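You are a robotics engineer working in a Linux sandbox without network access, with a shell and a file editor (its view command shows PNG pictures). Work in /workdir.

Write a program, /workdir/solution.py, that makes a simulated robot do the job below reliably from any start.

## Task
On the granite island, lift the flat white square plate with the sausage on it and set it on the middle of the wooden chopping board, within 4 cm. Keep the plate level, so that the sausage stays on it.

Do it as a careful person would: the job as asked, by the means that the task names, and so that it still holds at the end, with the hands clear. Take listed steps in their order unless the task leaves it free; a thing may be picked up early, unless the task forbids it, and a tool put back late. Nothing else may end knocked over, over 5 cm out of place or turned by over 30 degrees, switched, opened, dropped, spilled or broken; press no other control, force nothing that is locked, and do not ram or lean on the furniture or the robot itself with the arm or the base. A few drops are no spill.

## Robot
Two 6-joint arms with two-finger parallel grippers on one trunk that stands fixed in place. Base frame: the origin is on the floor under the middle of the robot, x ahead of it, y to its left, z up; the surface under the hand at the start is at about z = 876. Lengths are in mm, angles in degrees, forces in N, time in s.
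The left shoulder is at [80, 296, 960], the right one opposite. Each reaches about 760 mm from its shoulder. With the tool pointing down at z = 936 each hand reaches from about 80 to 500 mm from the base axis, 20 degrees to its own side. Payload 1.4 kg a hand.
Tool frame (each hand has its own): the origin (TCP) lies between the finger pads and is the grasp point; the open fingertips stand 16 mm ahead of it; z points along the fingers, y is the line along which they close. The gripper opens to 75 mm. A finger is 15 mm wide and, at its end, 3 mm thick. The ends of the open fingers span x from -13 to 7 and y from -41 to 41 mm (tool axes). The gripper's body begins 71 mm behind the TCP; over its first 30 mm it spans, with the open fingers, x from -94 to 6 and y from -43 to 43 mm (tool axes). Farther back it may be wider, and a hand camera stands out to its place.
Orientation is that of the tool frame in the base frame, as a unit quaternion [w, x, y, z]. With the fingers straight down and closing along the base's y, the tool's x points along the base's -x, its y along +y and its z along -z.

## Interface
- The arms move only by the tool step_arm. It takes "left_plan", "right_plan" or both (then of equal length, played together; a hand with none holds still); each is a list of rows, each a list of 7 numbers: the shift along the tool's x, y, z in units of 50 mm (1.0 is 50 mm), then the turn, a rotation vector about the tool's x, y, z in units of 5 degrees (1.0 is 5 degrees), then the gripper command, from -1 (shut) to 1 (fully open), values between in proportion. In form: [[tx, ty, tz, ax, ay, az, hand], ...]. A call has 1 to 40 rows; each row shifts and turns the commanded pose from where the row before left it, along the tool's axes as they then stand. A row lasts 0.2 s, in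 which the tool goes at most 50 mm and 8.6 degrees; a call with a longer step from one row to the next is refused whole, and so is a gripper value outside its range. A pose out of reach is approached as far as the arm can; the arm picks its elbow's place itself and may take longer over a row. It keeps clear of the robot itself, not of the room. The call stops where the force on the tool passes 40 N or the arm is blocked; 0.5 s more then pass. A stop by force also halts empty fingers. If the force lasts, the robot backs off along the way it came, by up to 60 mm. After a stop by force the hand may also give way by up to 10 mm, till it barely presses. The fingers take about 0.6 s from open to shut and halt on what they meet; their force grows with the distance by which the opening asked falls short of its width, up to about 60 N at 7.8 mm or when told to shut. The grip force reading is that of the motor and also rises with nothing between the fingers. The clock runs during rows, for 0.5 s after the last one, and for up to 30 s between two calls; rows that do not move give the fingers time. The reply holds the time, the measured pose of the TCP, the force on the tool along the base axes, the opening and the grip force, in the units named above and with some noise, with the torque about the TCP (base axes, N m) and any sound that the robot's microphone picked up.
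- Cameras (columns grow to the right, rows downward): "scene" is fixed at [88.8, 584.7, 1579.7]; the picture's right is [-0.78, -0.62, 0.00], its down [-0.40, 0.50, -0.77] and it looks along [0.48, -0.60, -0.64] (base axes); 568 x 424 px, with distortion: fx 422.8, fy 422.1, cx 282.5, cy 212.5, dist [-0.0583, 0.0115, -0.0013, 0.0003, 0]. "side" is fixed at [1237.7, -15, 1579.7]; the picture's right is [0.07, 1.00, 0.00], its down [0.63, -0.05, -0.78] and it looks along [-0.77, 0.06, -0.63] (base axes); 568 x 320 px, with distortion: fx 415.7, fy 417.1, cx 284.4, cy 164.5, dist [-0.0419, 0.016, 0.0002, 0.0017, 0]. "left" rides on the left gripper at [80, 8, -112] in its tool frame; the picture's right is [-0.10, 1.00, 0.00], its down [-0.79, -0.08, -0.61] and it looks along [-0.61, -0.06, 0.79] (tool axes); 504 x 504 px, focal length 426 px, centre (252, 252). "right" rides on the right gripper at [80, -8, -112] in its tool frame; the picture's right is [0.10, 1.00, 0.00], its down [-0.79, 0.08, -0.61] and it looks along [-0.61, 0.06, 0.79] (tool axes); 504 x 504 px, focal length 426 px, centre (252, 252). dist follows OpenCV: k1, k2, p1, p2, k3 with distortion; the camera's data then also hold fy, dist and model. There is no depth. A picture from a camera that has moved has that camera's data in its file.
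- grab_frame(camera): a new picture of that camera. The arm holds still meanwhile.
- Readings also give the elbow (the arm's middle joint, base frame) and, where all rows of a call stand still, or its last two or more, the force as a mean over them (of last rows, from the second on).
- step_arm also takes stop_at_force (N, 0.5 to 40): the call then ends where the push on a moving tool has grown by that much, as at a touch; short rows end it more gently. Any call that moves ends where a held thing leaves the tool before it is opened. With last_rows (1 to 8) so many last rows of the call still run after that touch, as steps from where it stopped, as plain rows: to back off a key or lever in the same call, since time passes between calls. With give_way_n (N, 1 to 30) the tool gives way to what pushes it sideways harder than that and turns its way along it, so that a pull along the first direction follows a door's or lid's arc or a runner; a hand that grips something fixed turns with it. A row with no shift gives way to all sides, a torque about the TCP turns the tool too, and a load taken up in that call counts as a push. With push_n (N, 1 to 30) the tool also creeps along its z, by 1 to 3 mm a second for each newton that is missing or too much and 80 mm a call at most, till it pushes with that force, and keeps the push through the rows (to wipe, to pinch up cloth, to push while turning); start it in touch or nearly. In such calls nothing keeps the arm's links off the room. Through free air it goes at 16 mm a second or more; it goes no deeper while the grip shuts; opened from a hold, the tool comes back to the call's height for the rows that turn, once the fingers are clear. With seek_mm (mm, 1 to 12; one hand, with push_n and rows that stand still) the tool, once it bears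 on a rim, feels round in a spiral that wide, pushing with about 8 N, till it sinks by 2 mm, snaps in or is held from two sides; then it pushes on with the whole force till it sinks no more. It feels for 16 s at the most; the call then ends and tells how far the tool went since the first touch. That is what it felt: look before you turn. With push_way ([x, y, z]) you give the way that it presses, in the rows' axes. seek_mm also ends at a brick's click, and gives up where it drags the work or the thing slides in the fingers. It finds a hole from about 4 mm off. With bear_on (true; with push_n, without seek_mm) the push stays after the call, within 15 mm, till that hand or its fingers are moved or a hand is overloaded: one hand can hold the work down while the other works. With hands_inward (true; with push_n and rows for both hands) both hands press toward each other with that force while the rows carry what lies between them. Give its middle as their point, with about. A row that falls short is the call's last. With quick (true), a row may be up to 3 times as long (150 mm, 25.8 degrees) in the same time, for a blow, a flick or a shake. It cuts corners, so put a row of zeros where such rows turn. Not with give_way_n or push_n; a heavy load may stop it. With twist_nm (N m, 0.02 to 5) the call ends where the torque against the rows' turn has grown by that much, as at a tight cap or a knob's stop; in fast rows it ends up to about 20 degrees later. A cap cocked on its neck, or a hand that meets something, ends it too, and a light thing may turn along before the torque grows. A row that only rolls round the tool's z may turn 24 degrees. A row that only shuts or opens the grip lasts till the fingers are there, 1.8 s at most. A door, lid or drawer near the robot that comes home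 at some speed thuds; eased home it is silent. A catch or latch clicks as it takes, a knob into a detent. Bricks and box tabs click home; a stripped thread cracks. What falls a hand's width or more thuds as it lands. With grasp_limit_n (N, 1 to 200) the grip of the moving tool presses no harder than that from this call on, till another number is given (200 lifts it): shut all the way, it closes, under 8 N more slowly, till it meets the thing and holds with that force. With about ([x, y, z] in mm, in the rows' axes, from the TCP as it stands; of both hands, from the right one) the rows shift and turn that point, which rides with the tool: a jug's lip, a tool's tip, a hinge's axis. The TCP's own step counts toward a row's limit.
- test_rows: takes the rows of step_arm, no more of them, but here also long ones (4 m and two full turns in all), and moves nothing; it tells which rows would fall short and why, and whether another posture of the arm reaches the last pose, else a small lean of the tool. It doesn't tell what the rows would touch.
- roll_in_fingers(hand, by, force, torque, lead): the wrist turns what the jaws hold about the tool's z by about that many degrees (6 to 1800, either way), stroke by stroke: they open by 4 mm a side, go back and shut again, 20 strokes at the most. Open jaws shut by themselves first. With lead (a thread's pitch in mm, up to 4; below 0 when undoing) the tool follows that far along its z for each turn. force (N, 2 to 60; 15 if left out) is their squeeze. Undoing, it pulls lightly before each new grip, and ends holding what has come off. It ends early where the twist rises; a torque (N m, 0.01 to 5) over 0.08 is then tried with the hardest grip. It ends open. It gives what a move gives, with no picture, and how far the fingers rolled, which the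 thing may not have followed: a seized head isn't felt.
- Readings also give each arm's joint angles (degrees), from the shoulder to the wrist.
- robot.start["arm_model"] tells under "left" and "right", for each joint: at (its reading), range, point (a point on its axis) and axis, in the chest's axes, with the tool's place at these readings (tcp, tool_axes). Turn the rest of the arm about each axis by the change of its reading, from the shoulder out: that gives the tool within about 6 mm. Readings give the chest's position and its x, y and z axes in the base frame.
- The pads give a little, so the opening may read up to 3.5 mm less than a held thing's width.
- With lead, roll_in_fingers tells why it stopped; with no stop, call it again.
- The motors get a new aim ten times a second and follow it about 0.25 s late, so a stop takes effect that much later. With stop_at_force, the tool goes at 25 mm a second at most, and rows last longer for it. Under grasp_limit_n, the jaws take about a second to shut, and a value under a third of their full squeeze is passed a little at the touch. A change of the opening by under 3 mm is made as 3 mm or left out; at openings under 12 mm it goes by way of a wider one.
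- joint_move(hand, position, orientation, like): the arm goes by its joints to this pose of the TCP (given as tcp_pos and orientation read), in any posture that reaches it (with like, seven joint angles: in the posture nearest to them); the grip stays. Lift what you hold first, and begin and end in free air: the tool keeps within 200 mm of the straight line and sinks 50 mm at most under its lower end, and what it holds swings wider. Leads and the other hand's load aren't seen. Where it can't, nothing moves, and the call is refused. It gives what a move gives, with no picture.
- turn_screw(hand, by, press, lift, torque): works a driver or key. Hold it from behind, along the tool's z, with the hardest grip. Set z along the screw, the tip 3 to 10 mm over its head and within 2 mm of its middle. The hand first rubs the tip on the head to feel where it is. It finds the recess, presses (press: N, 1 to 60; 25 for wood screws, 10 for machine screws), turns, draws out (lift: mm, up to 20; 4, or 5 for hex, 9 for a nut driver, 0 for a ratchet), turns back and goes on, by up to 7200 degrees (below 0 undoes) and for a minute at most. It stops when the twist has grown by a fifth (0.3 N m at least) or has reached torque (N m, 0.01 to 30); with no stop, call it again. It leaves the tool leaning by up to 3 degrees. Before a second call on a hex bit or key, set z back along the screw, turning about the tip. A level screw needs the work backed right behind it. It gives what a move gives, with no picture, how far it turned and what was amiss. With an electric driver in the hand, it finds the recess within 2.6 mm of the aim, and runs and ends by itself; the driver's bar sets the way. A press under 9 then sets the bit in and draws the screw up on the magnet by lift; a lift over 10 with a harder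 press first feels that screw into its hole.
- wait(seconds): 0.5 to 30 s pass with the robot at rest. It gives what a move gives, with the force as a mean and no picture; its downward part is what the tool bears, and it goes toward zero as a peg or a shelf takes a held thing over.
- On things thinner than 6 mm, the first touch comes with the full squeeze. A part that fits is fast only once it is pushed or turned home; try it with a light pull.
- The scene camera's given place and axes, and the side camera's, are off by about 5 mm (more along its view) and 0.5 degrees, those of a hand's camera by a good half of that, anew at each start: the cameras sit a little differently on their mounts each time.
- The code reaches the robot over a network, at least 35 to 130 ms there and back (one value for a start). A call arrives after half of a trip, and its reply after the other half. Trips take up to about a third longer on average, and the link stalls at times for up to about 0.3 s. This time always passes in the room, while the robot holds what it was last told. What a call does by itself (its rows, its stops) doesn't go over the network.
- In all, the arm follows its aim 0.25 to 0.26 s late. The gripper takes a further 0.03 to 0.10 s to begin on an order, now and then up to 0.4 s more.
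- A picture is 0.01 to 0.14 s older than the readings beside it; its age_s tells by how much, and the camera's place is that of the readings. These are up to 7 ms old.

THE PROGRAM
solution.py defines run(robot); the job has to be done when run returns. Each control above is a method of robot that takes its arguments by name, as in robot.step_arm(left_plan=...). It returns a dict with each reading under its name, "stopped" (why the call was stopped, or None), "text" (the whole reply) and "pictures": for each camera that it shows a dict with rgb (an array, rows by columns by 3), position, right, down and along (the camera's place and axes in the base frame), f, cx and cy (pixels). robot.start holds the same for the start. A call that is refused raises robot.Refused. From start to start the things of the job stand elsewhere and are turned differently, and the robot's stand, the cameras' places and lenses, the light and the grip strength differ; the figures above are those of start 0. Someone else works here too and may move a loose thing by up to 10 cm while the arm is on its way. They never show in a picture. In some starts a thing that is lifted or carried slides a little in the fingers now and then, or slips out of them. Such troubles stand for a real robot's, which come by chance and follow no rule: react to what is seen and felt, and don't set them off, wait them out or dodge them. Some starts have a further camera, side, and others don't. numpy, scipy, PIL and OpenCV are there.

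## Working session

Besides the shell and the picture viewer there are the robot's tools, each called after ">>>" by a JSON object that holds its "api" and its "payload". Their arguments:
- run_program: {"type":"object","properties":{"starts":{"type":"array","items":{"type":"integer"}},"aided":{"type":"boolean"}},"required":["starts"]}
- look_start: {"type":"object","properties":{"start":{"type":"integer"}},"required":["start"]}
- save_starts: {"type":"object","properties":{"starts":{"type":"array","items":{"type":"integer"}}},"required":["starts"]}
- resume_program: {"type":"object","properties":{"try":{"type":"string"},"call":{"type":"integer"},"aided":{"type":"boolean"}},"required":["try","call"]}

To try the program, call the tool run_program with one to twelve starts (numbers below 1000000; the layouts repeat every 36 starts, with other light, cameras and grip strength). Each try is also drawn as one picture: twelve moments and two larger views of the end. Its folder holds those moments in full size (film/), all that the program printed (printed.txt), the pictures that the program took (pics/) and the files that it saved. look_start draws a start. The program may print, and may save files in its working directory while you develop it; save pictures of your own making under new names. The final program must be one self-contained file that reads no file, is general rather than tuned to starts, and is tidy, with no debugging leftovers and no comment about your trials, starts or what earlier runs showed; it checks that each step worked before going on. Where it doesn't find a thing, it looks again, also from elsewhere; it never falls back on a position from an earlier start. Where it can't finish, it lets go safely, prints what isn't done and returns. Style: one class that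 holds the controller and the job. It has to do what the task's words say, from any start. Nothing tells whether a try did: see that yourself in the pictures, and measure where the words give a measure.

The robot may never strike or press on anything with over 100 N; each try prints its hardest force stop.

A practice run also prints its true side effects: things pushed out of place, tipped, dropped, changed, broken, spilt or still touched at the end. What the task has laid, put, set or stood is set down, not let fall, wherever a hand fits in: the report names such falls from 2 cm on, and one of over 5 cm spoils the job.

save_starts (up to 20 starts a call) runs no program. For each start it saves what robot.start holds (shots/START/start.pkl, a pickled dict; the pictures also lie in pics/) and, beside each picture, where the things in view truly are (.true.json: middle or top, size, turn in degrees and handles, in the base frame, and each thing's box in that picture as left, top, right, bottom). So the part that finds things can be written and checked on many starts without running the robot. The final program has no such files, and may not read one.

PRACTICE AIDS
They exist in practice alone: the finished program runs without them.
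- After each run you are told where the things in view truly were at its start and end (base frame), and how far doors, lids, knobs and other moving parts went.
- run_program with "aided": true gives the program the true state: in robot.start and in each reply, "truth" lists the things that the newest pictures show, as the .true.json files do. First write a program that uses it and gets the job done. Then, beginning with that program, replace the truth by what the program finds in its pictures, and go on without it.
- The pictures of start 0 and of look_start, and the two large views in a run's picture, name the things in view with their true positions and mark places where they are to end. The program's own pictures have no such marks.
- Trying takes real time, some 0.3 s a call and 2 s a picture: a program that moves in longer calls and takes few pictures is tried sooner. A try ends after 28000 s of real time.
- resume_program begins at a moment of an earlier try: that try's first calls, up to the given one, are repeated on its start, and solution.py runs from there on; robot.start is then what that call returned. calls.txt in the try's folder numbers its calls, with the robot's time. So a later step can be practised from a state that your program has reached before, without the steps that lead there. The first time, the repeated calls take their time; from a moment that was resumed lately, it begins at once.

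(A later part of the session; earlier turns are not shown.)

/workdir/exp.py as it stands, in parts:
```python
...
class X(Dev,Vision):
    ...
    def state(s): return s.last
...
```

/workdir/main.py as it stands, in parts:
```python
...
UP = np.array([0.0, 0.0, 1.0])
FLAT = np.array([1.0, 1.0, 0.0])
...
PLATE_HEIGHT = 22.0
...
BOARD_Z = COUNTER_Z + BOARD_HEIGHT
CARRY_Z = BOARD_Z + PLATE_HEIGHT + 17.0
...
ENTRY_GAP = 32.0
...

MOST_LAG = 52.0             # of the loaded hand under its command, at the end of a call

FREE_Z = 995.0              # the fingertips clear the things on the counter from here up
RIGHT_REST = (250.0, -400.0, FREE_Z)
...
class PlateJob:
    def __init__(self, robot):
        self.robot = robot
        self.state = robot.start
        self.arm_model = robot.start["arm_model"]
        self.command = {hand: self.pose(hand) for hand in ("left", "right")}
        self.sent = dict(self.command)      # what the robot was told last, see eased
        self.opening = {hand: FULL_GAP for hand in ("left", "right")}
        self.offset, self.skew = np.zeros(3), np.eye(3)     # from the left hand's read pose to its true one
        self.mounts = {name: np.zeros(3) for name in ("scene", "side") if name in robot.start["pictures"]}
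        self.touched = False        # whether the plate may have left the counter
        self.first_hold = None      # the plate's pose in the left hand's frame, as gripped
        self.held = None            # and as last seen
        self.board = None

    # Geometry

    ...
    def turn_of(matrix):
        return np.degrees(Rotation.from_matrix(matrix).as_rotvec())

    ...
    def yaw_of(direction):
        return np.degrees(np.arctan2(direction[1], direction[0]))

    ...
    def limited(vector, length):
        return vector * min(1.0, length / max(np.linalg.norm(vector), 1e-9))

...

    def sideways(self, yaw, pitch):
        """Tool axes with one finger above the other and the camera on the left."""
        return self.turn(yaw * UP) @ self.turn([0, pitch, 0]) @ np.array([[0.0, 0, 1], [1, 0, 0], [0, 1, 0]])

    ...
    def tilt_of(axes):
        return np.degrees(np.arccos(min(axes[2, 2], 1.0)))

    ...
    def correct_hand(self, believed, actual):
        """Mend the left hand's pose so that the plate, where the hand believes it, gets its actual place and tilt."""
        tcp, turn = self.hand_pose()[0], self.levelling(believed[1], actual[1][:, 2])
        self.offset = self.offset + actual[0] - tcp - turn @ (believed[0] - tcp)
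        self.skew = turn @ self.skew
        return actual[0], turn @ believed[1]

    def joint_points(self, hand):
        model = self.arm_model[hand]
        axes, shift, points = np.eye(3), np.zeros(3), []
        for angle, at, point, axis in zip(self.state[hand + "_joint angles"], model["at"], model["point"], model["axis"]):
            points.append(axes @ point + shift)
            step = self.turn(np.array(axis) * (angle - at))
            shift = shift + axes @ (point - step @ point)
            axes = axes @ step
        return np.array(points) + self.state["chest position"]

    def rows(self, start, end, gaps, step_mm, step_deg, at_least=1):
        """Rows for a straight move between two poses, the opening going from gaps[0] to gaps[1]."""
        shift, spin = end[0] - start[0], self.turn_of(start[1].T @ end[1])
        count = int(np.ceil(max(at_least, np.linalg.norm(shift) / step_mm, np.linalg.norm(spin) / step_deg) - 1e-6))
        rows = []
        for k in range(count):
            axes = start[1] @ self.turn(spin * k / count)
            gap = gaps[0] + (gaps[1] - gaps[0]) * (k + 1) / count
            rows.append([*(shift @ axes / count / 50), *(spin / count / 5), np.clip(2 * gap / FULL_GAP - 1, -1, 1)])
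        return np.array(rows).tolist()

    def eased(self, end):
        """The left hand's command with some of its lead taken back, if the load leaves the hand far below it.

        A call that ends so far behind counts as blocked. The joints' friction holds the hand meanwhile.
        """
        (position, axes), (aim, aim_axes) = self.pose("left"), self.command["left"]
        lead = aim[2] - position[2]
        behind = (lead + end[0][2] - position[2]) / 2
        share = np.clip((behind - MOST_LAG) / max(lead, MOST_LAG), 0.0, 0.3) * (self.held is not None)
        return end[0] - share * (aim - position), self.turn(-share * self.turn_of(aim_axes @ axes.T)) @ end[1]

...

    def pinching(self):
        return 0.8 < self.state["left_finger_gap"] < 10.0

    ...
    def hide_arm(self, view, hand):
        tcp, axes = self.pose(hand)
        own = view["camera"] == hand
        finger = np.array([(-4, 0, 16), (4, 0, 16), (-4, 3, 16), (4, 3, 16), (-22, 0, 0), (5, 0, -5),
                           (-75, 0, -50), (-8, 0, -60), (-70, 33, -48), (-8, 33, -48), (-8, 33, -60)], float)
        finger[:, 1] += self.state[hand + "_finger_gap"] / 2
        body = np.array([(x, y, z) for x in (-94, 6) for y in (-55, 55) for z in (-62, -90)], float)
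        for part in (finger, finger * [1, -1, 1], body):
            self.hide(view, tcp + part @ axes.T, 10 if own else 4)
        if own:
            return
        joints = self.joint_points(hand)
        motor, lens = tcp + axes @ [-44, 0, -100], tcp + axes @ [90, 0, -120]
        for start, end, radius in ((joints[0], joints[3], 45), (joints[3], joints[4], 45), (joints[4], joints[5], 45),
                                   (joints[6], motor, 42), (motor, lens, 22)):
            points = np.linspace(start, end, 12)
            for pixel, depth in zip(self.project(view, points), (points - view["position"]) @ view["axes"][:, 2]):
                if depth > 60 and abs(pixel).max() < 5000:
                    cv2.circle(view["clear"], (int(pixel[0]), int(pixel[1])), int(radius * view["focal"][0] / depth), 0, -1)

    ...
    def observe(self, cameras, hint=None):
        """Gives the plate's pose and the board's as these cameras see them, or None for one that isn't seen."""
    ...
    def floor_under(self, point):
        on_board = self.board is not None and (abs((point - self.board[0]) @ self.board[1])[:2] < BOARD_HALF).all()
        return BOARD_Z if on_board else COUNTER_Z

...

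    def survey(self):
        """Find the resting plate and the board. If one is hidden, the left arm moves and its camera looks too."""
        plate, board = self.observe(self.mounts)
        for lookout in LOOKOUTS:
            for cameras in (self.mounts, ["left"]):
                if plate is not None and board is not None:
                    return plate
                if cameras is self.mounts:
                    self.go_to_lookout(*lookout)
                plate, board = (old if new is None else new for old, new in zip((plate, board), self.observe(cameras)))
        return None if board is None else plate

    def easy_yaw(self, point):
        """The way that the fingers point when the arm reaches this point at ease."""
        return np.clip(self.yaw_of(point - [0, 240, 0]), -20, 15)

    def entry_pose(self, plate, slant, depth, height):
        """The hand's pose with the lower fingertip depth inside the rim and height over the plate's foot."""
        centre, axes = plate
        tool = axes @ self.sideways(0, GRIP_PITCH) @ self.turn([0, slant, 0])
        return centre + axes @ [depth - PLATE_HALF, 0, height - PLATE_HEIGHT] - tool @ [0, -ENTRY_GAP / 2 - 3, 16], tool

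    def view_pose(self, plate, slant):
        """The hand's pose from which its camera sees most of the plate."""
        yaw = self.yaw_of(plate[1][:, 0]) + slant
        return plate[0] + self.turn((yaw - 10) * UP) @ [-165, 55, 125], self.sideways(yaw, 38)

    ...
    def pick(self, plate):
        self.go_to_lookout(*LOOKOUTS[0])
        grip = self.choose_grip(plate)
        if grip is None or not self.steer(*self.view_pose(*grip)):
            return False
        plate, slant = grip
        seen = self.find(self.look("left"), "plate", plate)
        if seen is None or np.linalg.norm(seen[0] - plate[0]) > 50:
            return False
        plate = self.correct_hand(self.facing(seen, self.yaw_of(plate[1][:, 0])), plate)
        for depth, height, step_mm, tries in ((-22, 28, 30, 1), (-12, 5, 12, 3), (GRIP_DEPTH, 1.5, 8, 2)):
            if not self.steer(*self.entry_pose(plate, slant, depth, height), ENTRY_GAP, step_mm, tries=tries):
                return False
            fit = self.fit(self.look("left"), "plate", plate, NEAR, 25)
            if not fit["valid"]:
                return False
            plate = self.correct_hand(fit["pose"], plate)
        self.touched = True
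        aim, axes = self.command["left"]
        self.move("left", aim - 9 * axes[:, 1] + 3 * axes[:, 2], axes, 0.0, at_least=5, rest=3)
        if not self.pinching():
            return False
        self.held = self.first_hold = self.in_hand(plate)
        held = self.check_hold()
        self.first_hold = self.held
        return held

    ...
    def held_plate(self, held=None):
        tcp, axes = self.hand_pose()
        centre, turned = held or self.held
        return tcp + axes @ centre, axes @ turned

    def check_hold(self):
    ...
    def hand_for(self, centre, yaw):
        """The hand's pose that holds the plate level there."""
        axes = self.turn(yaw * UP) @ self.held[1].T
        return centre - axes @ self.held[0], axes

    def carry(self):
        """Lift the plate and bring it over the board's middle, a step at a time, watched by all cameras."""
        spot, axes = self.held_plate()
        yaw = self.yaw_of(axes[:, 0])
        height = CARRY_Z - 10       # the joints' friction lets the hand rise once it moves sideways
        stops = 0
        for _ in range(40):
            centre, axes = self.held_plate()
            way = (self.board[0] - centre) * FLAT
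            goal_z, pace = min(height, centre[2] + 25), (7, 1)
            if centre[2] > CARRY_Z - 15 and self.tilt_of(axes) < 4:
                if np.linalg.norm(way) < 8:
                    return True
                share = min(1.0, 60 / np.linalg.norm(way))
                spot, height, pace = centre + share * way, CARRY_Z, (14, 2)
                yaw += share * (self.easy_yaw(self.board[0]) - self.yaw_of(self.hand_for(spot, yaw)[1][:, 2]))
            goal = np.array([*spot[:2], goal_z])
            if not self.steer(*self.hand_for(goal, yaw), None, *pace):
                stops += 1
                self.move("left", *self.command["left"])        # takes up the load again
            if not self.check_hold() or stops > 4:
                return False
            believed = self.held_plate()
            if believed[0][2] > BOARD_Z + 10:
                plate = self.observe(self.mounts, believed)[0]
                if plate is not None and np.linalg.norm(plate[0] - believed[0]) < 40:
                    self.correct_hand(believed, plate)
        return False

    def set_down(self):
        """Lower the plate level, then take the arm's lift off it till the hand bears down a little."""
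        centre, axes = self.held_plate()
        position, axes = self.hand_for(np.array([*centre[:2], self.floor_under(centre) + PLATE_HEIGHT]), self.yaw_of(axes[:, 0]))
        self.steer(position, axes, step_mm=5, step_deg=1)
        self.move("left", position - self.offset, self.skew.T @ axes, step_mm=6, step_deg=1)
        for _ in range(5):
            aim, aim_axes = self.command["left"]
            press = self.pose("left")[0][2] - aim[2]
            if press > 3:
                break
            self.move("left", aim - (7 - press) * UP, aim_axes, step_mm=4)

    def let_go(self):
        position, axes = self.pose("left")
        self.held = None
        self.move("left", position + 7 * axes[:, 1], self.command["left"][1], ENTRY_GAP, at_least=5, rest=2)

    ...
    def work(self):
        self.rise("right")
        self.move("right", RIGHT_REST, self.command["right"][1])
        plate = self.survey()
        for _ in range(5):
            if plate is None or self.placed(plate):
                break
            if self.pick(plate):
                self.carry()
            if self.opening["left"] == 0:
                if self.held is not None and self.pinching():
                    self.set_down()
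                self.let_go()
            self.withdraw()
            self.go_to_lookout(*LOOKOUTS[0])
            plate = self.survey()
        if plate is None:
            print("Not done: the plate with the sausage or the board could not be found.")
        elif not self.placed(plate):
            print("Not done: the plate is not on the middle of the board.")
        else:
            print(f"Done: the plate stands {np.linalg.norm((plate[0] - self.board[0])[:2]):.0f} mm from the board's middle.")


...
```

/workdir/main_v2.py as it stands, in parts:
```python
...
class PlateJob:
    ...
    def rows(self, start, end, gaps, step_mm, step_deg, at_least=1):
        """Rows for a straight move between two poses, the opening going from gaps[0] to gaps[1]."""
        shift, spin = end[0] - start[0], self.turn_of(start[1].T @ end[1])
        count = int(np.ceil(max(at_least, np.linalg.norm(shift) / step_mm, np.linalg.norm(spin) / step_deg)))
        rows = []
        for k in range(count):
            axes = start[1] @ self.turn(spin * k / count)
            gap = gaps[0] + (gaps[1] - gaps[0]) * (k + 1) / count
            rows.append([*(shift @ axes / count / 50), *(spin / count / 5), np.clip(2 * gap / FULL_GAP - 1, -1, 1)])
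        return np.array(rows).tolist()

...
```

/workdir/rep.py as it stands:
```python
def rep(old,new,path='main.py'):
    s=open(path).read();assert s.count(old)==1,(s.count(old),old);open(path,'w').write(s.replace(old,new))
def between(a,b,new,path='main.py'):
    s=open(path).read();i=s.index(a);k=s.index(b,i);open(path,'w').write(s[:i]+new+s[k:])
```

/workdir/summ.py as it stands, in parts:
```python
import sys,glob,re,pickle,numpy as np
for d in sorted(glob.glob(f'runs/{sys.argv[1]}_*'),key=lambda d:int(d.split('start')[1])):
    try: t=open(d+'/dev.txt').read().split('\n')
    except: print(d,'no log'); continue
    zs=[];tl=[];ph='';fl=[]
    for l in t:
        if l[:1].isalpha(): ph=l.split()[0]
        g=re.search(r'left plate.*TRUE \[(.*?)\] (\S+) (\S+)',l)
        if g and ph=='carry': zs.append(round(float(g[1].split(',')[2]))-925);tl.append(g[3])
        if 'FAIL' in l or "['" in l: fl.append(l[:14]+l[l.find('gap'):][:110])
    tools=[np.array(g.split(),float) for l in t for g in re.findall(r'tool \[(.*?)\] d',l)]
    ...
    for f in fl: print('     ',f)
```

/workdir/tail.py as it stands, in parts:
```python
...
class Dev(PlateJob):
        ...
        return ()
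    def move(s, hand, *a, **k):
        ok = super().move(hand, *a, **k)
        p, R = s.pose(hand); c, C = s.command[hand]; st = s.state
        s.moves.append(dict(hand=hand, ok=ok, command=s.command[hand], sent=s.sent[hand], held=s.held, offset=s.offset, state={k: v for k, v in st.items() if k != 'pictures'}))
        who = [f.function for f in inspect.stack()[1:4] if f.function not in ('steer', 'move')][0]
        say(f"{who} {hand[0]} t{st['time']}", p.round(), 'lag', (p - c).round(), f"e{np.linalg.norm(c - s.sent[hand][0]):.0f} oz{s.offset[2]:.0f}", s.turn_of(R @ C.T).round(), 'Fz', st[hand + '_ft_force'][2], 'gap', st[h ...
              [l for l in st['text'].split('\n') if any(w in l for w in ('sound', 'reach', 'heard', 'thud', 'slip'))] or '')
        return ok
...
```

```bash
cd /workdir && cp main.py main_v3.py && python3 - <<'EOF'
from rep import *
rep('''MOST_LAG = 52.0             # of the loaded hand under its command, at the end of a call
''','''STRIDE = 60.0               # how far the plate is carried between two looks

# For each joint under the plate's weight: degrees of sag per mm of lever, and degrees of lead lost to friction.
SOFTNESS = np.array([0.0, 0.004, 0.0, 0.004, 0.026, 0.023, 0.023])
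FRICTION = np.array([0.2, 0.85, 0.0, 0.65, 0.7, 0.4, 0.3])
''')
rep('''        self.sent = dict(self.command)      # what the robot was told last, see eased
''','')
rep('''        self.board = None

''','''        self.sag = np.zeros(6)      # by which the left hand's command must lead to bear the plate
        self.board = None

''')
rep('''    def sideways(self''','''    def shifted(self, pose, change):
        return pose[0] + change[:3], self.turn(change[3:]) @ pose[1]

    def change(self, start, end):
        """The shift and the turn, six numbers, that lead from one pose to another."""
        return np.r_[end[0] - start[0], self.turn_of(end[1] @ start[1].T)]

    def sideways(self''')
between('    def joint_points(self, hand)','    def rows(self','''    def joints(self, hand):
        """A point on each joint's axis, and the axes."""
        model = self.arm_model[hand]
        turn, shift, points, axes = np.eye(3), np.zeros(3), [], []
        for angle, at, point, axis in zip(self.state[hand + "_joint angles"], model["at"], model["point"], model["axis"]):
            points.append(turn @ point + shift)
            axes.append(turn @ axis)
            step = self.turn(np.array(axis) * (angle - at))
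            shift = shift + turn @ (point - step @ point)
            turn = turn @ step
        return np.array(points) + self.state["chest position"], np.array(axes)

    def jacobian(self, point):
        """The shift and the turn that a degree of each joint gives to a point which rides on the left hand."""
        points, axes = self.joints("left")
        return np.c_[np.radians(np.cross(axes, point - points)), axes].T

''')
rep('joints = self.joint_points(hand)','joints = self.joints(hand)[0]')
rep('''step_deg) - 1e-6))''','''step_deg)))''')
between('    def eased(self, end)','    def pinching(self)','''    def follow(self, hand, legs, gap=None):
        """Send the commanded pose along legs of (pose, mm a row, degrees a row, least rows). Tells whether it got there."""
        before, rows = self.pose(hand), []
        gap = self.opening[hand] if gap is None else gap
        for end, *pace in legs:
            rows += self.rows(self.command[hand], end, (self.opening[hand], gap), *pace)
            self.command[hand], self.opening[hand] = end, gap
        for first in range(0, len(rows), 40):
            self.state = self.robot.step_arm(**{hand + "_plan": rows[first:first + 40]})
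            if self.state["stopped"] or "out of reach" in self.state["text"]:
                # The pose at the stop is the robot's new command. A loaded hand has sunk since.
                position, axes = self.pose(hand)
                if hand == "left" and self.held is not None and self.pinching():
                    position[2], axes = max(position[2], before[0][2]), before[1]
                self.command[hand] = position, axes
                return False
        return True

    def move(self, hand, position, axes, gap=None, step_mm=35.0, at_least=1, rest=0):
        end = np.array(position, float), axes
        return self.follow(hand, [(end, step_mm, 7.0, at_least), (end, step_mm, 7.0, rest)][:1 + (rest > 0)], gap)

    def as_read(self, pose):
        """What the left hand's pose reads when it truly is the given one."""
        return pose[0] - self.offset, self.skew.T @ pose[1]

    def steer(self, goal, gap=None, step_mm=35.0, tries=1):
        """Move the empty left hand by what it lacks to the true pose, which makes up for sag and friction."""
        for attempt in range(tries):
            lack = self.change(self.pose("left"), self.as_read(goal))
            if attempt and np.linalg.norm(lack[:3]) < 2.0 and np.linalg.norm(lack[3:]) < 1.0:
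                break
            lead = self.change(self.pose("left"), self.command["left"])
            lead[:3] = self.limited(lead[:3], 15.0)
            if not self.move("left", *self.shifted(self.as_read(goal), lead), gap, step_mm):
                return False
        return True

    def haul(self, goal, step_mm, landing=None):
        """Move the loaded left hand to a true pose and, if a landing is given, down to that one, where it unloads.

        On the way, the command leads by the sag and by each joint's friction. At the end the friction is left
        to help bear the load, since a hand that rests too far behind its command counts as blocked.
        """
        here, goal = self.pose("left"), self.as_read(goal)
        jacobian = self.jacobian(here[0])
        travel = np.linalg.lstsq(jacobian, self.change(here, goal), rcond=None)[0]
        moving = self.sag + jacobian @ (FRICTION * np.clip(travel / 0.3, -1, 1))
        resting = self.sag - jacobian @ (FRICTION * np.clip(jacobian[2], -1, 1))
        legs = [(self.shifted(here, moving), 12, 2, 1), (self.shifted(goal, moving), step_mm, 2, 1),
                (self.shifted(goal, moving), step_mm, 2, 2), (self.shifted(goal, resting), 12, 2, 1)]
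        if landing is not None:
            landing = self.as_read(landing)
            legs += [(self.shifted(landing, resting), 4, 1, 1), (landing, 6, 1, 1)]
        if not self.follow("left", legs):
            return False
        self.sag = self.change(self.pose("left"), self.shifted(goal, self.sag))
        return True

    def reachable(self, *poses):
        rows, start = [], self.command["left"]
        for pose in poses:
            rows += self.rows(start, self.as_read(pose), (ENTRY_GAP, ENTRY_GAP), 200.0, 45.0)
            start = self.as_read(pose)
        return "short" not in self.robot.test_rows(left_plan=rows)["text"]

''')
between('''        (position, axes), (aim, aim_axes) = self.pose("left"), self.command["left"]
        if np.linalg.norm(aim - position) > 15''','    def survey','''        lead = self.change(self.pose("left"), self.command["left"])
        if np.linalg.norm(lead[:3]) > 15 or np.linalg.norm(lead[3:]) > 3:
            # The free hand follows closely, so the command was reckoned wrongly after a stop.
            self.command["left"] = self.pose("left")

''')
rep('self.steer(*self.view_pose(*grip))','self.steer(self.view_pose(*grip))')
rep('self.steer(*self.entry_pose(plate, slant, depth, height), ENTRY_GAP, step_mm, tries=tries)','self.steer(self.entry_pose(plate, slant, depth, height), ENTRY_GAP, step_mm, tries)')
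between('    def carry(self)','    def let_go(self)','''    def carry(self):
        """Lift the plate and bring it to the board's middle, a stride at a time, watched by all cameras."""
        spot, axes = self.held_plate()
        yaw = self.yaw_of(axes[:, 0])
        levers = np.degrees(self.jacobian(spot)[2])
        self.sag = 0.7 * self.jacobian(self.pose("left")[0]) @ (SOFTNESS * levers)
        stops = 0
        for _ in range(30):
            centre, axes = self.held_plate()
            step_mm = 7
            if centre[2] > CARRY_Z - 12 and self.tilt_of(axes) < 4:
                way = (self.board[0] - centre) * FLAT
                share = 1 / max(1, round(np.linalg.norm(way) / STRIDE))
                spot, step_mm = centre + share * way, 14
                yaw += share * (self.easy_yaw(self.board[0]) - self.yaw_of(self.hand_for(spot, yaw)[1][:, 2]))
                if share == 1:
                    return spot, yaw
            stops += not self.haul(self.hand_for([*spot[:2], min(CARRY_Z, centre[2] + 25)], yaw), step_mm)
            if not self.check_hold() or stops > 3:
                break
            believed = self.held_plate()
            if believed[0][2] > BOARD_Z + 10:
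                plate = self.observe(self.mounts, believed)[0]
                if plate is not None and np.linalg.norm(plate[0] - believed[0]) < 40:
                    self.correct_hand(believed, plate)
        centre, axes = self.held_plate()
        return centre, self.yaw_of(axes[:, 0])

    def set_down(self, spot, yaw):
        """Lower the plate level onto the spot, then take the arm's lift off it till the hand bears down a little."""
        over, on = ([*spot[:2], height] for height in (max(spot[2], CARRY_Z), self.floor_under(spot) + PLATE_HEIGHT))
        self.haul(self.hand_for(over, yaw), 14, self.hand_for(on, yaw))
        for _ in range(5):
            aim, axes = self.command["left"]
            press = self.pose("left")[0][2] - aim[2]
            if press > 3:
                break
            self.move("left", aim - (7 - press) * UP, axes, step_mm=4)

''')
rep('''            if self.pick(plate):
                self.carry()
            if self.opening["left"] == 0:
                if self.held is not None and self.pinching():
                    self.set_down()
                self.let_go()
''','''            if self.pick(plate):
                landing = self.carry()
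                if self.pinching():
                    self.set_down(*landing)
            if self.opening["left"] == 0:
                self.let_go()
''')
rep('''    def move(s, hand, *a, **k):
        ok = super().move(hand, *a, **k)''','''    def follow(s, hand, *a, **k):
        ok = super().follow(hand, *a, **k)''','tail.py')
rep("sent=s.sent[hand], ","sent=s.command[hand], sag=s.sag, ",'tail.py')
rep("inspect.stack()[1:4] if f.function not in ('steer', 'move')","inspect.stack()[1:5] if f.function not in ('steer', 'move', 'haul')",'tail.py')
rep('''f"e{np.linalg.norm(c - s.sent[hand][0]):.0f} oz''','''f"sag{s.sag[2]:.0f} oz''','tail.py')
EOF
cat main.py tail.py > solution.py; python3 -c "import solution"
```

```text
(no output)
```

>>> {"api": "run_program", "payload": {"starts": [40,56,60], "aided": true}}

```text
start 40: the program ran to its end; ended at 77 s after 62 calls; force stops 0; side effects: none; picture: runs/023_start40/film.png
truly, at the start (base frame, mm): square plate middle [628.0, -137.0, 925.0], turned 90.0 degrees; board top [836.0, 243.0, 936.0], turned 82.0 degrees; onion middle [553.0, -324.0, 947.0], turned 109.0 degrees; spice dish middle [317.0, 410.0, 930.0], turned 90.0 degrees; bay leaf middle [342.0, 437.0, 935.0], turned 48.0 degrees; bay leaf middle [306.0, 445.0, 936.0], turned 108.0 degrees; onion middle [617.0, -380.0, 952.0], turned 89.0 degrees; smoked sausage middle [626.0, -138.0, 934.0]; tomato middle [707.0, -298.0, 948.0]; utensil crock middle [440.0, 520.0, 994.0], turned 90.0 degrees; square bowl middle [625.0, -531.0, 945.0], turned 84.0 degrees; vegetable cupboard drawer middle [695.0, -117.0, 758.0], slid to 0.0 (shut 0.0, open 370.0); tomato middle [775.0, -410.0, 947.0]
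truly, at the end (base frame, mm): square plate middle [836.0, 242.0, 947.0], turned 99.0 degrees; board top [836.0, 243.0, 936.0], turned 82.0 degrees; spice dish middle [317.0, 410.0, 930.0], turned 90.0 degrees; bay leaf middle [342.0, 437.0, 935.0], turned 48.0 degrees; bay leaf middle [306.0, 445.0, 936.0], turned 108.0 degrees; onion middle [553.0, -324.0, 947.0], turned 109.0 degrees; utensil crock middle [440.0, 520.0, 994.0], turned 90.0 degrees; onion middle [617.0, -380.0, 952.0], turned 89.0 degrees; square bowl middle [625.0, -531.0, 945.0], turned 84.0 degrees
truly, parts that move: vegetable cupboard drawer slides from 0 (shut) to 370 (open) mm: 0 at the start, 0 to 0 on the way, 0 at the end
Done: the plate stands 0 mm from the board's middle.

start 56: the program ran to its end; ended at 63 s after 52 calls; force stops 0; side effects: none; picture: runs/023_start56/film.png
truly, at the start (base frame, mm): square plate middle [528.0, -37.0, 925.0], turned 90.0 degrees; board top [698.0, 317.0, 936.0], turned 61.0 degrees; onion middle [453.0, -224.0, 947.0], turned 109.0 degrees; onion middle [517.0, -280.0, 952.0], turned 89.0 degrees; spice dish middle [217.0, 510.0, 930.0], turned 90.0 degrees; square bowl middle [525.0, -431.0, 945.0], turned 84.0 degrees; bay leaf middle [242.0, 537.0, 935.0], turned 48.0 degrees; smoked sausage middle [526.0, -38.0, 934.0]; bay leaf middle [206.0, 545.0, 936.0], turned 108.0 degrees; tomato middle [607.0, -198.0, 948.0]; utensil crock middle [340.0, 620.0, 994.0], turned 90.0 degrees; tomato middle [675.0, -310.0, 947.0]; vegetable cupboard drawer middle [595.0, -17.0, 758.0], slid to 0.0 (shut 0.0, open 370.0); wooden board middle [698.0, 317.0, 925.0], turned 61.0 degrees
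truly, at the end (base frame, mm): square plate middle [699.0, 316.0, 947.0], turned 96.0 degrees; board top [698.0, 317.0, 936.0], turned 61.0 degrees; onion middle [453.0, -224.0, 947.0], turned 109.0 degrees; square bowl middle [525.0, -431.0, 945.0], turned 84.0 degrees; onion middle [517.0, -280.0, 952.0], turned 89.0 degrees; ladle middle [540.0, -655.0, 958.0], turned -178.0 degrees; spice dish middle [217.0, 510.0, 930.0], turned 90.0 degrees; bay leaf middle [242.0, 537.0, 935.0], turned 48.0 degrees; bay leaf middle [206.0, 545.0, 936.0], turned 108.0 degrees; smoked sausage middle [697.0, 315.0, 956.0]; wooden board middle [698.0, 317.0, 925.0], turned 61.0 degrees; olive oil bottle middle [270.0, -800.0, 1058.0], turned 100.0 degrees; tomato middle [607.0, -198.0, 948.0]; utensil crock middle [340.0, 620.0, 994.0], turned 90.0 degrees; vegetable cupboard drawer middle [595.0, -17.0, 758.0], slid to 0.0 (shut 0.0, open 370.0); tomato middle [675.0, -310.0, 947.0]
truly, parts that move: vegetable cupboard drawer slides from 0 (shut) to 370 (open) mm: 0 at the start, 0 to 0 on the way, 0 at the end
Done: the plate stands 7 mm from the board's middle.

start 60: the program ran to its end; ended at 74 s after 59 calls; force stops 0; side effects: none; picture: runs/023_start60/film.png
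truly, at the start (base frame, mm): square plate middle [528.0, -37.0, 925.0], turned 90.0 degrees; board top [630.0, 314.0, 936.0], turned 22.0 degrees; onion middle [453.0, -224.0, 947.0], turned 109.0 degrees; onion middle [517.0, -280.0, 952.0], turned 89.0 degrees; spice dish middle [217.0, 510.0, 930.0], turned 90.0 degrees; bay leaf middle [242.0, 537.0, 935.0], turned 48.0 degrees; square bowl middle [525.0, -431.0, 945.0], turned 84.0 degrees; smoked sausage middle [526.0, -38.0, 934.0]; bay leaf middle [206.0, 545.0, 936.0], turned 108.0 degrees; tomato middle [607.0, -198.0, 948.0]; wooden board middle [630.0, 314.0, 925.0], turned 22.0 degrees; utensil crock middle [340.0, 620.0, 994.0], turned 90.0 degrees; tomato middle [675.0, -310.0, 947.0]; vegetable cupboard drawer middle [595.0, -17.0, 758.0], slid to 0.0 (shut 0.0, open 370.0)
truly, at the end (base frame, mm): square plate middle [633.0, 314.0, 947.0], turned 97.0 degrees; board top [630.0, 314.0, 936.0], turned 21.0 degrees; onion middle [453.0, -224.0, 947.0], turned 109.0 degrees; square bowl middle [525.0, -431.0, 945.0], turned 84.0 degrees; onion middle [517.0, -280.0, 952.0], turned 89.0 degrees; smoked sausage middle [631.0, 313.0, 956.0]; wooden board middle [630.0, 314.0, 925.0], turned 21.0 degrees; spice dish middle [217.0, 510.0, 930.0], turned 90.0 degrees; ladle middle [540.0, -655.0, 958.0], turned -178.0 degrees; bay leaf middle [242.0, 537.0, 935.0], turned 48.0 degrees; bay leaf middle [206.0, 545.0, 936.0], turned 108.0 degrees; olive oil bottle middle [270.0, -800.0, 1058.0], turned 100.0 degrees; utensil crock middle [340.0, 620.0, 994.0], turned 90.0 degrees; vegetable cupboard drawer middle [595.0, -17.0, 758.0], slid to 0.0 (shut 0.0, open 370.0); tomato middle [607.0, -198.0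, 948.0]; tomato middle [675.0, -310.0, 947.0]
truly, parts that move: vegetable cupboard drawer slides from 0 (shut) to 370 (open) mm: 0 at the start, 0 to 0 on the way, 0 at the end
Done: the plate stands 4 mm from the board's middle.
```

```bash
cd /workdir && python3 summ.py 023; for s in 40 60; do echo == $s; grep -E "^(carry|set_down|let_go)" runs/023_start$s/dev.txt | cut -c1-110; done
```

```text
023_start40 picks 1 unseen 0 notfound 0 slide [4. 2. 4.] z 5 4 27 36 37 31 32 29 25 25 65 40 tilt 431221222351
      carry l t51.5 gap 2.9 52.5 FAIL stopped in row 11 (left hand): the arm was blocked; the commanded pose is now the measured o
      carry l t55.8 gap 2.9 53.2 FAIL stopped in row 13 (left hand): the arm was blocked; the commanded pose is now the measured o
023_start56 picks 1 unseen 0 notfound 0 slide [2. 1. 1.] z 4 23 41 45 33 35 32 37 34 tilt 310111222
023_start60 picks 1 unseen 0 notfound 0 slide [2. 3. 2.] z 3 22 37 37 30 34 24 41 24 26 31 tilt 22101121131
      carry l t52.2 gap 2.8 51.6 FAIL stopped in row 11 (left hand): the arm was blocked; the commanded pose is now the measured o
== 40
carry l t24.8 [ 530. -149.  953.] lag [ -7.   1. -36.] sag40 oz-4 [ 4.  5. -2.] Fz -2.7 gap 2.9 53.1  
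carry l t27.8 [ 531. -149.  950.] lag [ -6.   1. -57.] sag52 oz-7 [ 5.  6. -2.] Fz -6.6 gap 2.9 52.7  
carry l t30.6 [ 531. -149.  970.] lag [ -5.   0. -59.] sag73 oz-7 [ 6.  7. -2.] Fz -4.7 gap 2.9 53.0  
carry l t34.0 [559. -99. 983.] lag [ -5.  -1. -56.] sag75 oz-8 [ 5.  7. -2.] Fz -5.3 gap 2.9 53.0  
carry l t37.4 [585. -45. 986.] lag [ -7.  -1. -54.] sag72 oz-11 [ 5.  8. -2.] Fz -3.4 gap 2.9 52.7  
carry l t40.8 [613.   9. 979.] lag [ -8.  -1. -59.] sag70 oz-12 [ 4.  9. -2.] Fz -5.3 gap 2.9 52.6  
carry l t44.1 [642.  62. 980.] lag [ -8.  -0. -63.] sag75 oz-12 [ 3.  9. -2.] Fz -5.0 gap 2.9 52.5  
carry l t47.5 [670. 118. 980.] lag [-10.  -2. -66.] sag79 oz-12 [ 3. 11. -1.] Fz -4.1 gap 2.9 53.0  
carry l t51.5 [695. 172. 973.] lag [ 0.  0. -8.] sag83 oz-15 [1. 2. 1.] Fz -0.6 gap 2.9 52.5 FAIL stopped in r
carry l t55.8 [698. 174. 974.] lag [0. 0. 0.] sag83 oz-12 [-0.  0.  2.] Fz -0.2 gap 2.9 53.2 FAIL stopped in r
carry l t59.8 [ 708.  175. 1008.] lag [ -2.   1. -41.] sag83 oz-11 [0. 6. 1.] Fz -5.3 gap 2.9 53.3  
carry l t63.1 [697. 174. 990.] lag [ -7.   1. -40.] sag58 oz-16 [0. 6. 1.] Fz -5.1 gap 2.9 53.6  
set_down l t68.5 [724. 226. 972.] lag [-2. -1.  0.] sag57 oz-17 [-1.  0.  1.] Fz -0.2 gap 2.9 52.8  
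set_down l t69.5 [725. 226. 971.] lag [-1. -1.  6.] sag74 oz-17 [-1.  0.  1.] Fz 0.4 gap 2.9 53.2  
let_go l t71.4 [729. 227. 985.] lag [ 2. -0.  7.] sag74 oz-17 [-1. -2.  2.] Fz -1.7 gap 32.4 0.9  
== 60
carry l t24.3 [424. -62. 954.] lag [ -4.  -2. -27.] sag26 oz-11 [ 2.  3. -2.] Fz -3.7 gap 2.8 52.3  
carry l t27.7 [417. -61. 970.] lag [ -3.  -2. -30.] sag40 oz-16 [ 3.  5. -2.] Fz -3.3 gap 2.8 52.1  
carry l t30.7 [415. -64. 983.] lag [ -2.  -3. -30.] sag43 oz-16 [ 3.  5. -3.] Fz -3.4 gap 2.8 52.6  
carry l t34.2 [427.  -6. 985.] lag [ -6.  -1. -28.] sag43 oz-15 [ 3.  5. -3.] Fz -3.7 gap 2.8 51.9  
carry l t37.9 [444.  54. 982.] lag [ -5.   0. -31.] sag40 oz-17 [ 3.  6. -2.] Fz -4.4 gap 2.8 52.3  
carry l t41.5 [461. 110. 988.] lag [ -5.  -1. -30.] sag43 oz-19 [ 3.  6. -2.] Fz -2.5 gap 2.8 51.7  
carry l t45.1 [477. 170. 983.] lag [ -7.   0. -37.] sag42 oz-22 [ 2.  7. -2.] Fz -7.3 gap 2.8 52.3  
carry l t48.1 [483. 169. 996.] lag [ -6.  -1. -34.] sag49 oz-26 [ 3.  7. -2.] Fz -2.6 gap 2.8 52.6  
carry l t52.2 [497. 229. 982.] lag [  0.   0. -14.] sag47 oz-27 [-1.  2.  1.] Fz 0.4 gap 2.8 51.6 FAIL stopped
carry l t56.0 [503. 229. 986.] lag [ -5.  -1. -43.] sag47 oz-28 [ 1.  8. -0.] Fz -2.5 gap 2.8 52.1  
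carry l t58.9 [504. 230. 990.] lag [ -5.  -0. -50.] sag56 oz-30 [ 1. 10. -0.] Fz -4.4 gap 2.8 52.0  
set_down l t65.5 [519. 291. 979.] lag [-1.  0. -2.] sag63 oz-31 [-0.  0.  1.] Fz 2.8 gap 2.8 51.9  
set_down l t66.7 [521. 291. 978.] lag [1. 0. 6.] sag82 oz-31 [-0. -1.  1.] Fz 6.9 gap 2.8 52.1  
let_go l t68.8 [527. 291. 992.] lag [ 4. -1.  7.] sag82 oz-31 [-1. -3.  1.] Fz 0.2 gap 32.2 0.0  
```

```bash
cd /workdir && python3 - <<'EOF'
from rep import *
between('STRIDE = 60.0','FREE_Z = 995.0','''STRIDE = 70.0               # how far the plate is carried between two looks
LAST_STRETCH = 180.0        # from this near the middle, the plate's foot reaches over the board

# For each joint: degrees of sag under the plate per mm of lever, and degrees of lead lost to friction when unloaded.
SOFTNESS = np.array([0.0, 0.004, 0.0, 0.004, 0.0235, 0.026, 0.022])
FRICTION = np.array([0.2, 0.55, 0.0, 0.4, 0.45, 0.3, 0.3])

''')
rep('''        self.sag = np.zeros(6)      # by which the left hand's command must lead to bear the plate
''','''        self.trim = np.zeros(6)     # how much more the loaded hand sags than its joints' figures tell
''')
rep('''    def joints(self, hand):
        """A point on each joint's axis, and the axes."""
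''','''    def joints(self, hand, angles):
        """A point on each joint's axis, and the axes."""
''')
rep('zip(self.state[hand + "_joint angles"], model["at"]','zip(angles, model["at"]')
rep('joints = self.joints(hand)[0]','joints = self.joints(hand, self.state[hand + "_joint angles"])[0]')
between('    def jacobian(self, point)','    def rows(self','')
rep('''        before, rows = self.pose(hand), []
        gap = self.opening[hand] if gap is None else gap
''','''        rows, gap = [], self.opening[hand] if gap is None else gap
''')
between('''                # The pose at the stop is the robot's new''','''                return False
        return True

    def move''','''                self.command[hand] = self.pose(hand)
''')
between('    def haul(self, goal','    def reachable','''    def haul(self, *goals, unload=False):
        """Move the loaded left hand through goals of (true pose, mm a row), its command leading by sag and friction."""
        here, angles, legs = self.pose("left"), np.array(self.state["left_joint angles"]), []
        for goal, step_mm in goals:
            change = self.change(here, self.as_read(goal))
            count = int(max(np.linalg.norm(change[:3]) / step_mm, np.linalg.norm(change[3:]) / 2)) + 1
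            for _ in range(count):
                points, axes = self.joints("left", angles)
                jacobian = np.c_[np.radians(np.cross(axes, here[0] - points)), axes].T
                travel = np.linalg.lstsq(jacobian, change / count, rcond=None)[0]
                sag = SOFTNESS * np.cross(axes, here[0] + here[1] @ self.held[0] - points)[:, 2]
                lead = sag + (FRICTION + 0.15 * abs(sag)) * np.clip(travel * count / 0.3, -1, 1)
                here, angles = self.shifted(here, change / count), angles + travel
                legs.append((self.shifted(here, jacobian @ lead + self.trim), 15, 2.5, 1))
        if self.follow("left", legs + [(here, 6, 1, 1)] * unload):
            self.trim += 0.8 * self.change(self.pose("left"), here)
            return True
        if "blocked" in self.state["text"] and self.pinching():
            # The hand had arrived, far under its command. That pose is now the command, and the hand has sunk from it.
            self.command["left"] = here
        return False

''')
between('    def carry(self)','''        for _ in range(5):
            aim, axes''','''    def carry(self):
        """Lift the plate and bring it toward the board, a stride at a time, watched by all cameras.

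        Tells whether it is near enough to be landed on the board's middle in one move.
        """
        self.trim, stops = np.zeros(6), 0
        spot, axes = self.held_plate()
        yaw = self.yaw_of(axes[:, 0])
        for _ in range(25):
            centre, axes = self.held_plate()
            way = (self.board[0] - centre) * FLAT
            spare = np.linalg.norm(way) - LAST_STRETCH * (1 + stops)
            lifted = centre[2] > CARRY_Z - 12 and self.tilt_of(axes) < 4
            if spare < 10 and (lifted or stops):
                return True
            if lifted:
                share = spare / np.ceil((spare - 10) / STRIDE) / np.linalg.norm(way)
                spot, yaw = centre + share * way, yaw + share * (self.landing_yaw() - yaw)
            stops += not self.haul((self.hand_for([*spot[:2], min(CARRY_Z, centre[2] + 28)], yaw), 14 if lifted else 6))
            if not self.check_hold():
                return False
            believed = self.held_plate()
            if believed[0][2] > BOARD_Z + 10:
                plate = self.observe(self.mounts, believed)[0]
                if plate is not None and np.linalg.norm(plate[0] - believed[0]) < 40:
                    self.correct_hand(believed, plate)
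        return False

    def landing_yaw(self):
        return self.easy_yaw(self.board[0]) - self.yaw_of(self.hand_for(np.zeros(3), 0)[1][:, 2])

    def set_down(self, spot, yaw):
        """Bring the plate over the spot, lower it level, and take the arm's lift off it till the hand bears down a little."""
        centre, axes = self.held_plate()
        climb = 0.07 * min(np.linalg.norm((spot - centre)[:2]), LAST_STRETCH)       # the arm droops as it stretches
        self.haul((self.hand_for([*centre[:2], max(centre[2], CARRY_Z - 4)], self.yaw_of(axes[:, 0])), 6),
                  (self.hand_for([*spot[:2], CARRY_Z + climb], yaw), 14),
                  (self.hand_for([*spot[:2], self.floor_under(spot) + PLATE_HEIGHT], yaw), 5), unload=True)
''')
rep('''                landing = self.carry()
                if self.pinching():
                    self.set_down(*landing)
''','''                if self.carry():
                    self.set_down(self.board[0], self.landing_yaw())
                elif self.pinching():
                    centre, axes = self.held_plate()
                    self.set_down(centre, self.yaw_of(axes[:, 0]))
''')
rep("sag=s.sag, ","trim=s.trim.copy(), ",'tail.py')
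rep('''f"sag{s.sag[2]:.0f} oz''','''f"trim{s.trim[2]:.0f} oz''','tail.py')
EOF
cat main.py tail.py > solution.py; python3 -c "import solution"; grep -n "range(0, len(rows), 40)" main.py
```

```text
169:        for first in range(0, len(rows), 40):
```

```bash
cd /workdir && python3 - <<'EOF'
from rep import *
rep('legs + [(here, 6, 1, 1)] * unload','legs + [(here, 8, 1.5, 1)] * unload')
rep('CARRY_Z + climb], yaw), 14)','CARRY_Z + climb], yaw), 16)')
rep('jacobian @ lead + self.trim), 15, 2.5, 1)','jacobian @ lead + self.trim), 19, 2.5, 1)')
EOF
cat main.py tail.py > solution.py
```

```text
(no output)
```

>>> {"api": "run_program", "payload": {"starts": [40,56,60], "aided": true}}

```text
start 40: the program ran to its end; ended at 50 s after 44 calls; force stops 0; side effects: none; picture: runs/024_start40/film.png
truly, at the start (base frame, mm): square plate middle [628.0, -137.0, 925.0], turned 90.0 degrees; board top [836.0, 243.0, 936.0], turned 82.0 degrees; onion middle [553.0, -324.0, 947.0], turned 109.0 degrees; spice dish middle [317.0, 410.0, 930.0], turned 90.0 degrees; bay leaf middle [342.0, 437.0, 935.0], turned 48.0 degrees; bay leaf middle [306.0, 445.0, 936.0], turned 108.0 degrees; onion middle [617.0, -380.0, 952.0], turned 89.0 degrees; smoked sausage middle [626.0, -138.0, 934.0]; tomato middle [707.0, -298.0, 948.0]; utensil crock middle [440.0, 520.0, 994.0], turned 90.0 degrees; square bowl middle [625.0, -531.0, 945.0], turned 84.0 degrees; vegetable cupboard drawer middle [695.0, -117.0, 758.0], slid to 0.0 (shut 0.0, open 370.0); tomato middle [775.0, -410.0, 947.0]
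truly, at the end (base frame, mm): square plate middle [838.0, 246.0, 947.0], turned 97.0 degrees; board top [836.0, 243.0, 936.0], turned 82.0 degrees; spice dish middle [317.0, 410.0, 930.0], turned 90.0 degrees; bay leaf middle [342.0, 437.0, 935.0], turned 48.0 degrees; bay leaf middle [306.0, 445.0, 936.0], turned 108.0 degrees; onion middle [553.0, -324.0, 947.0], turned 109.0 degrees; utensil crock middle [440.0, 520.0, 994.0], turned 90.0 degrees; onion middle [617.0, -380.0, 952.0], turned 89.0 degrees; square bowl middle [625.0, -531.0, 945.0], turned 84.0 degrees
truly, parts that move: vegetable cupboard drawer slides from 0 (shut) to 370 (open) mm: 0 at the start, 0 to 0 on the way, 0 at the end
Done: the plate stands 4 mm from the board's middle.

start 56: the program ran to its end; ended at 45 s after 40 calls; force stops 0; side effects: none; picture: runs/024_start56/film.png
truly, at the start (base frame, mm): square plate middle [528.0, -37.0, 925.0], turned 90.0 degrees; board top [698.0, 317.0, 936.0], turned 61.0 degrees; onion middle [453.0, -224.0, 947.0], turned 109.0 degrees; onion middle [517.0, -280.0, 952.0], turned 89.0 degrees; spice dish middle [217.0, 510.0, 930.0], turned 90.0 degrees; square bowl middle [525.0, -431.0, 945.0], turned 84.0 degrees; bay leaf middle [242.0, 537.0, 935.0], turned 48.0 degrees; smoked sausage middle [526.0, -38.0, 934.0]; bay leaf middle [206.0, 545.0, 936.0], turned 108.0 degrees; tomato middle [607.0, -198.0, 948.0]; utensil crock middle [340.0, 620.0, 994.0], turned 90.0 degrees; tomato middle [675.0, -310.0, 947.0]; vegetable cupboard drawer middle [595.0, -17.0, 758.0], slid to 0.0 (shut 0.0, open 370.0); wooden board middle [698.0, 317.0, 925.0], turned 61.0 degrees
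truly, at the end (base frame, mm): square plate middle [697.0, 316.0, 947.0], turned 95.0 degrees; board top [698.0, 317.0, 936.0], turned 61.0 degrees; onion middle [453.0, -224.0, 947.0], turned 109.0 degrees; square bowl middle [525.0, -431.0, 945.0], turned 84.0 degrees; onion middle [517.0, -280.0, 952.0], turned 89.0 degrees; ladle middle [540.0, -655.0, 958.0], turned -178.0 degrees; spice dish middle [217.0, 510.0, 930.0], turned 90.0 degrees; bay leaf middle [242.0, 537.0, 935.0], turned 48.0 degrees; bay leaf middle [206.0, 545.0, 936.0], turned 108.0 degrees; smoked sausage middle [695.0, 315.0, 956.0]; wooden board middle [698.0, 317.0, 925.0], turned 61.0 degrees; olive oil bottle middle [270.0, -800.0, 1058.0], turned 100.0 degrees; tomato middle [607.0, -198.0, 948.0]; utensil crock middle [340.0, 620.0, 994.0], turned 90.0 degrees; vegetable cupboard drawer middle [595.0, -17.0, 758.0], slid to 0.0 (shut 0.0, open 370.0); tomato middle [675.0, -310.0, 947.0]
truly, parts that move: vegetable cupboard drawer slides from 0 (shut) to 370 (open) mm: 0 at the start, 0 to 0 on the way, 0 at the end
Done: the plate stands 6 mm from the board's middle.

start 60: the program ran to its end; ended at 47 s after 40 calls; force stops 0; side effects: none; picture: runs/024_start60/film.png
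truly, at the start (base frame, mm): square plate middle [528.0, -37.0, 925.0], turned 90.0 degrees; board top [630.0, 314.0, 936.0], turned 22.0 degrees; onion middle [453.0, -224.0, 947.0], turned 109.0 degrees; onion middle [517.0, -280.0, 952.0], turned 89.0 degrees; spice dish middle [217.0, 510.0, 930.0], turned 90.0 degrees; bay leaf middle [242.0, 537.0, 935.0], turned 48.0 degrees; square bowl middle [525.0, -431.0, 945.0], turned 84.0 degrees; smoked sausage middle [526.0, -38.0, 934.0]; bay leaf middle [206.0, 545.0, 936.0], turned 108.0 degrees; tomato middle [607.0, -198.0, 948.0]; wooden board middle [630.0, 314.0, 925.0], turned 22.0 degrees; utensil crock middle [340.0, 620.0, 994.0], turned 90.0 degrees; tomato middle [675.0, -310.0, 947.0]; vegetable cupboard drawer middle [595.0, -17.0, 758.0], slid to 0.0 (shut 0.0, open 370.0)
truly, at the end (base frame, mm): square plate middle [631.0, 304.0, 947.0], turned 94.0 degrees; board top [630.0, 314.0, 936.0], turned 22.0 degrees; onion middle [453.0, -224.0, 947.0], turned 109.0 degrees; square bowl middle [525.0, -431.0, 945.0], turned 84.0 degrees; onion middle [517.0, -280.0, 952.0], turned 89.0 degrees; smoked sausage middle [629.0, 303.0, 956.0]; wooden board middle [630.0, 314.0, 925.0], turned 22.0 degrees; spice dish middle [217.0, 510.0, 930.0], turned 90.0 degrees; ladle middle [540.0, -655.0, 958.0], turned -178.0 degrees; bay leaf middle [242.0, 537.0, 935.0], turned 48.0 degrees; bay leaf middle [206.0, 545.0, 936.0], turned 108.0 degrees; olive oil bottle middle [270.0, -800.0, 1058.0], turned 100.0 degrees; utensil crock middle [340.0, 620.0, 994.0], turned 90.0 degrees; tomato middle [607.0, -198.0, 948.0]; vegetable cupboard drawer middle [595.0, -17.0, 758.0], slid to 0.0 (shut 0.0,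 open 370.0); tomato middle [675.0, -310.0, 947.0]
truly, parts that move: vegetable cupboard drawer slides from 0 (shut) to 370 (open) mm: 0 at the start, 0 to 0 on the way, 0 at the end
Done: the plate stands 10 mm from the board's middle.
```

```bash
cd /workdir && python3 summ.py 024; for s in 40 60; do echo == $s; grep -E "^(carry|set_down|let_go)" runs/024_start$s/dev.txt | cut -c1-110; done
```

```text
024_start40 picks 1 unseen 0 notfound 0 slide [3. 2. 1.] z 36 24 37 35 37 25 tilt 111112
      carry l t34.7 gap 2.9 53.4 FAIL stopped in row 5 (left hand): the arm was blocked; the commanded pose is now the measured on
024_start56 picks 1 unseen 0 notfound 0 slide [1. 2. 1.] z 24 40 36 39 38 tilt 21111
024_start60 picks 1 unseen 0 notfound 0 slide [1. 3. 2.] z 16 38 37 34 32 tilt 42000
== 40
carry l t23.5 [ 534. -150.  981.] lag [ -7.  -3. -57.] trim0 oz-4 [ 5.  7. -3.] Fz -7.7 gap 2.9 53.1  
carry l t25.7 [564. -98. 970.] lag [ -8.  -2. -65.] trim-11 oz-8 [ 6.  8. -2.] Fz -4.9 gap 2.9 52.7  
carry l t27.5 [566. -93. 980.] lag [ -8.  -7. -67.] trim-3 oz-10 [ 5.  8. -3.] Fz -2.6 gap 2.9 53.0  
carry l t29.8 [595. -39. 981.] lag [ -8.  -3. -68.] trim-2 oz-10 [ 5.  9. -2.] Fz -5.2 gap 2.9 53.0  
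carry l t32.0 [625.  17. 983.] lag [ -9.  -3. -71.] trim-1 oz-11 [ 5. 10. -1.] Fz -4.1 gap 2.9 52.5  
carry l t34.7 [650.  72. 969.] lag [0. 0. 0.] trim-1 oz-11 [0. 0. 0.] Fz -1.1 gap 2.9 53.4 FAIL stopped in row
set_down l t42.6 [737. 231. 966.] lag [3. 2. 4.] trim-1 oz-8 [ 1. -1. -0.] Fz -2.6 gap 2.9 53.0  
let_go l t44.5 [740. 234. 979.] lag [0. 1. 6.] trim-4 oz-8 [ 0. -1.  0.] Fz 0.3 gap 31.9 0.0  
== 60
carry l t23.3 [425. -67. 972.] lag [ -6.  -1. -46.] trim0 oz-10 [ 5.  6. -3.] Fz -7.5 gap 2.8 51.5  
carry l t25.9 [413. -70. 983.] lag [ -1.  -4. -40.] trim1 oz-11 [ 3.  6. -4.] Fz -3.3 gap 2.8 51.7  
carry l t28.2 [430. -11. 987.] lag [ -4.  -2. -38.] trim3 oz-10 [ 4.  5. -2.] Fz -5.6 gap 2.8 52.5  
carry l t30.8 [445.  48. 986.] lag [ -6.  -0. -39.] trim-0 oz-12 [ 4.  6. -2.] Fz -5.0 gap 2.8 51.7  
carry l t33.2 [463. 107. 987.] lag [ -7.  -1. -42.] trim-1 oz-15 [ 4.  7. -2.] Fz -5.4 gap 2.8 51.2  
set_down l t40.4 [520. 278. 981.] lag [ 4. -2.  6.] trim0 oz-19 [ 1. -1. -1.] Fz 0.5 gap 2.8 52.3  
let_go l t42.4 [523. 279. 993.] lag [ 1. -0.  5.] trim-4 oz-19 [ 0. -1. -0.] Fz -1.5 gap 31.4 0.1  
```

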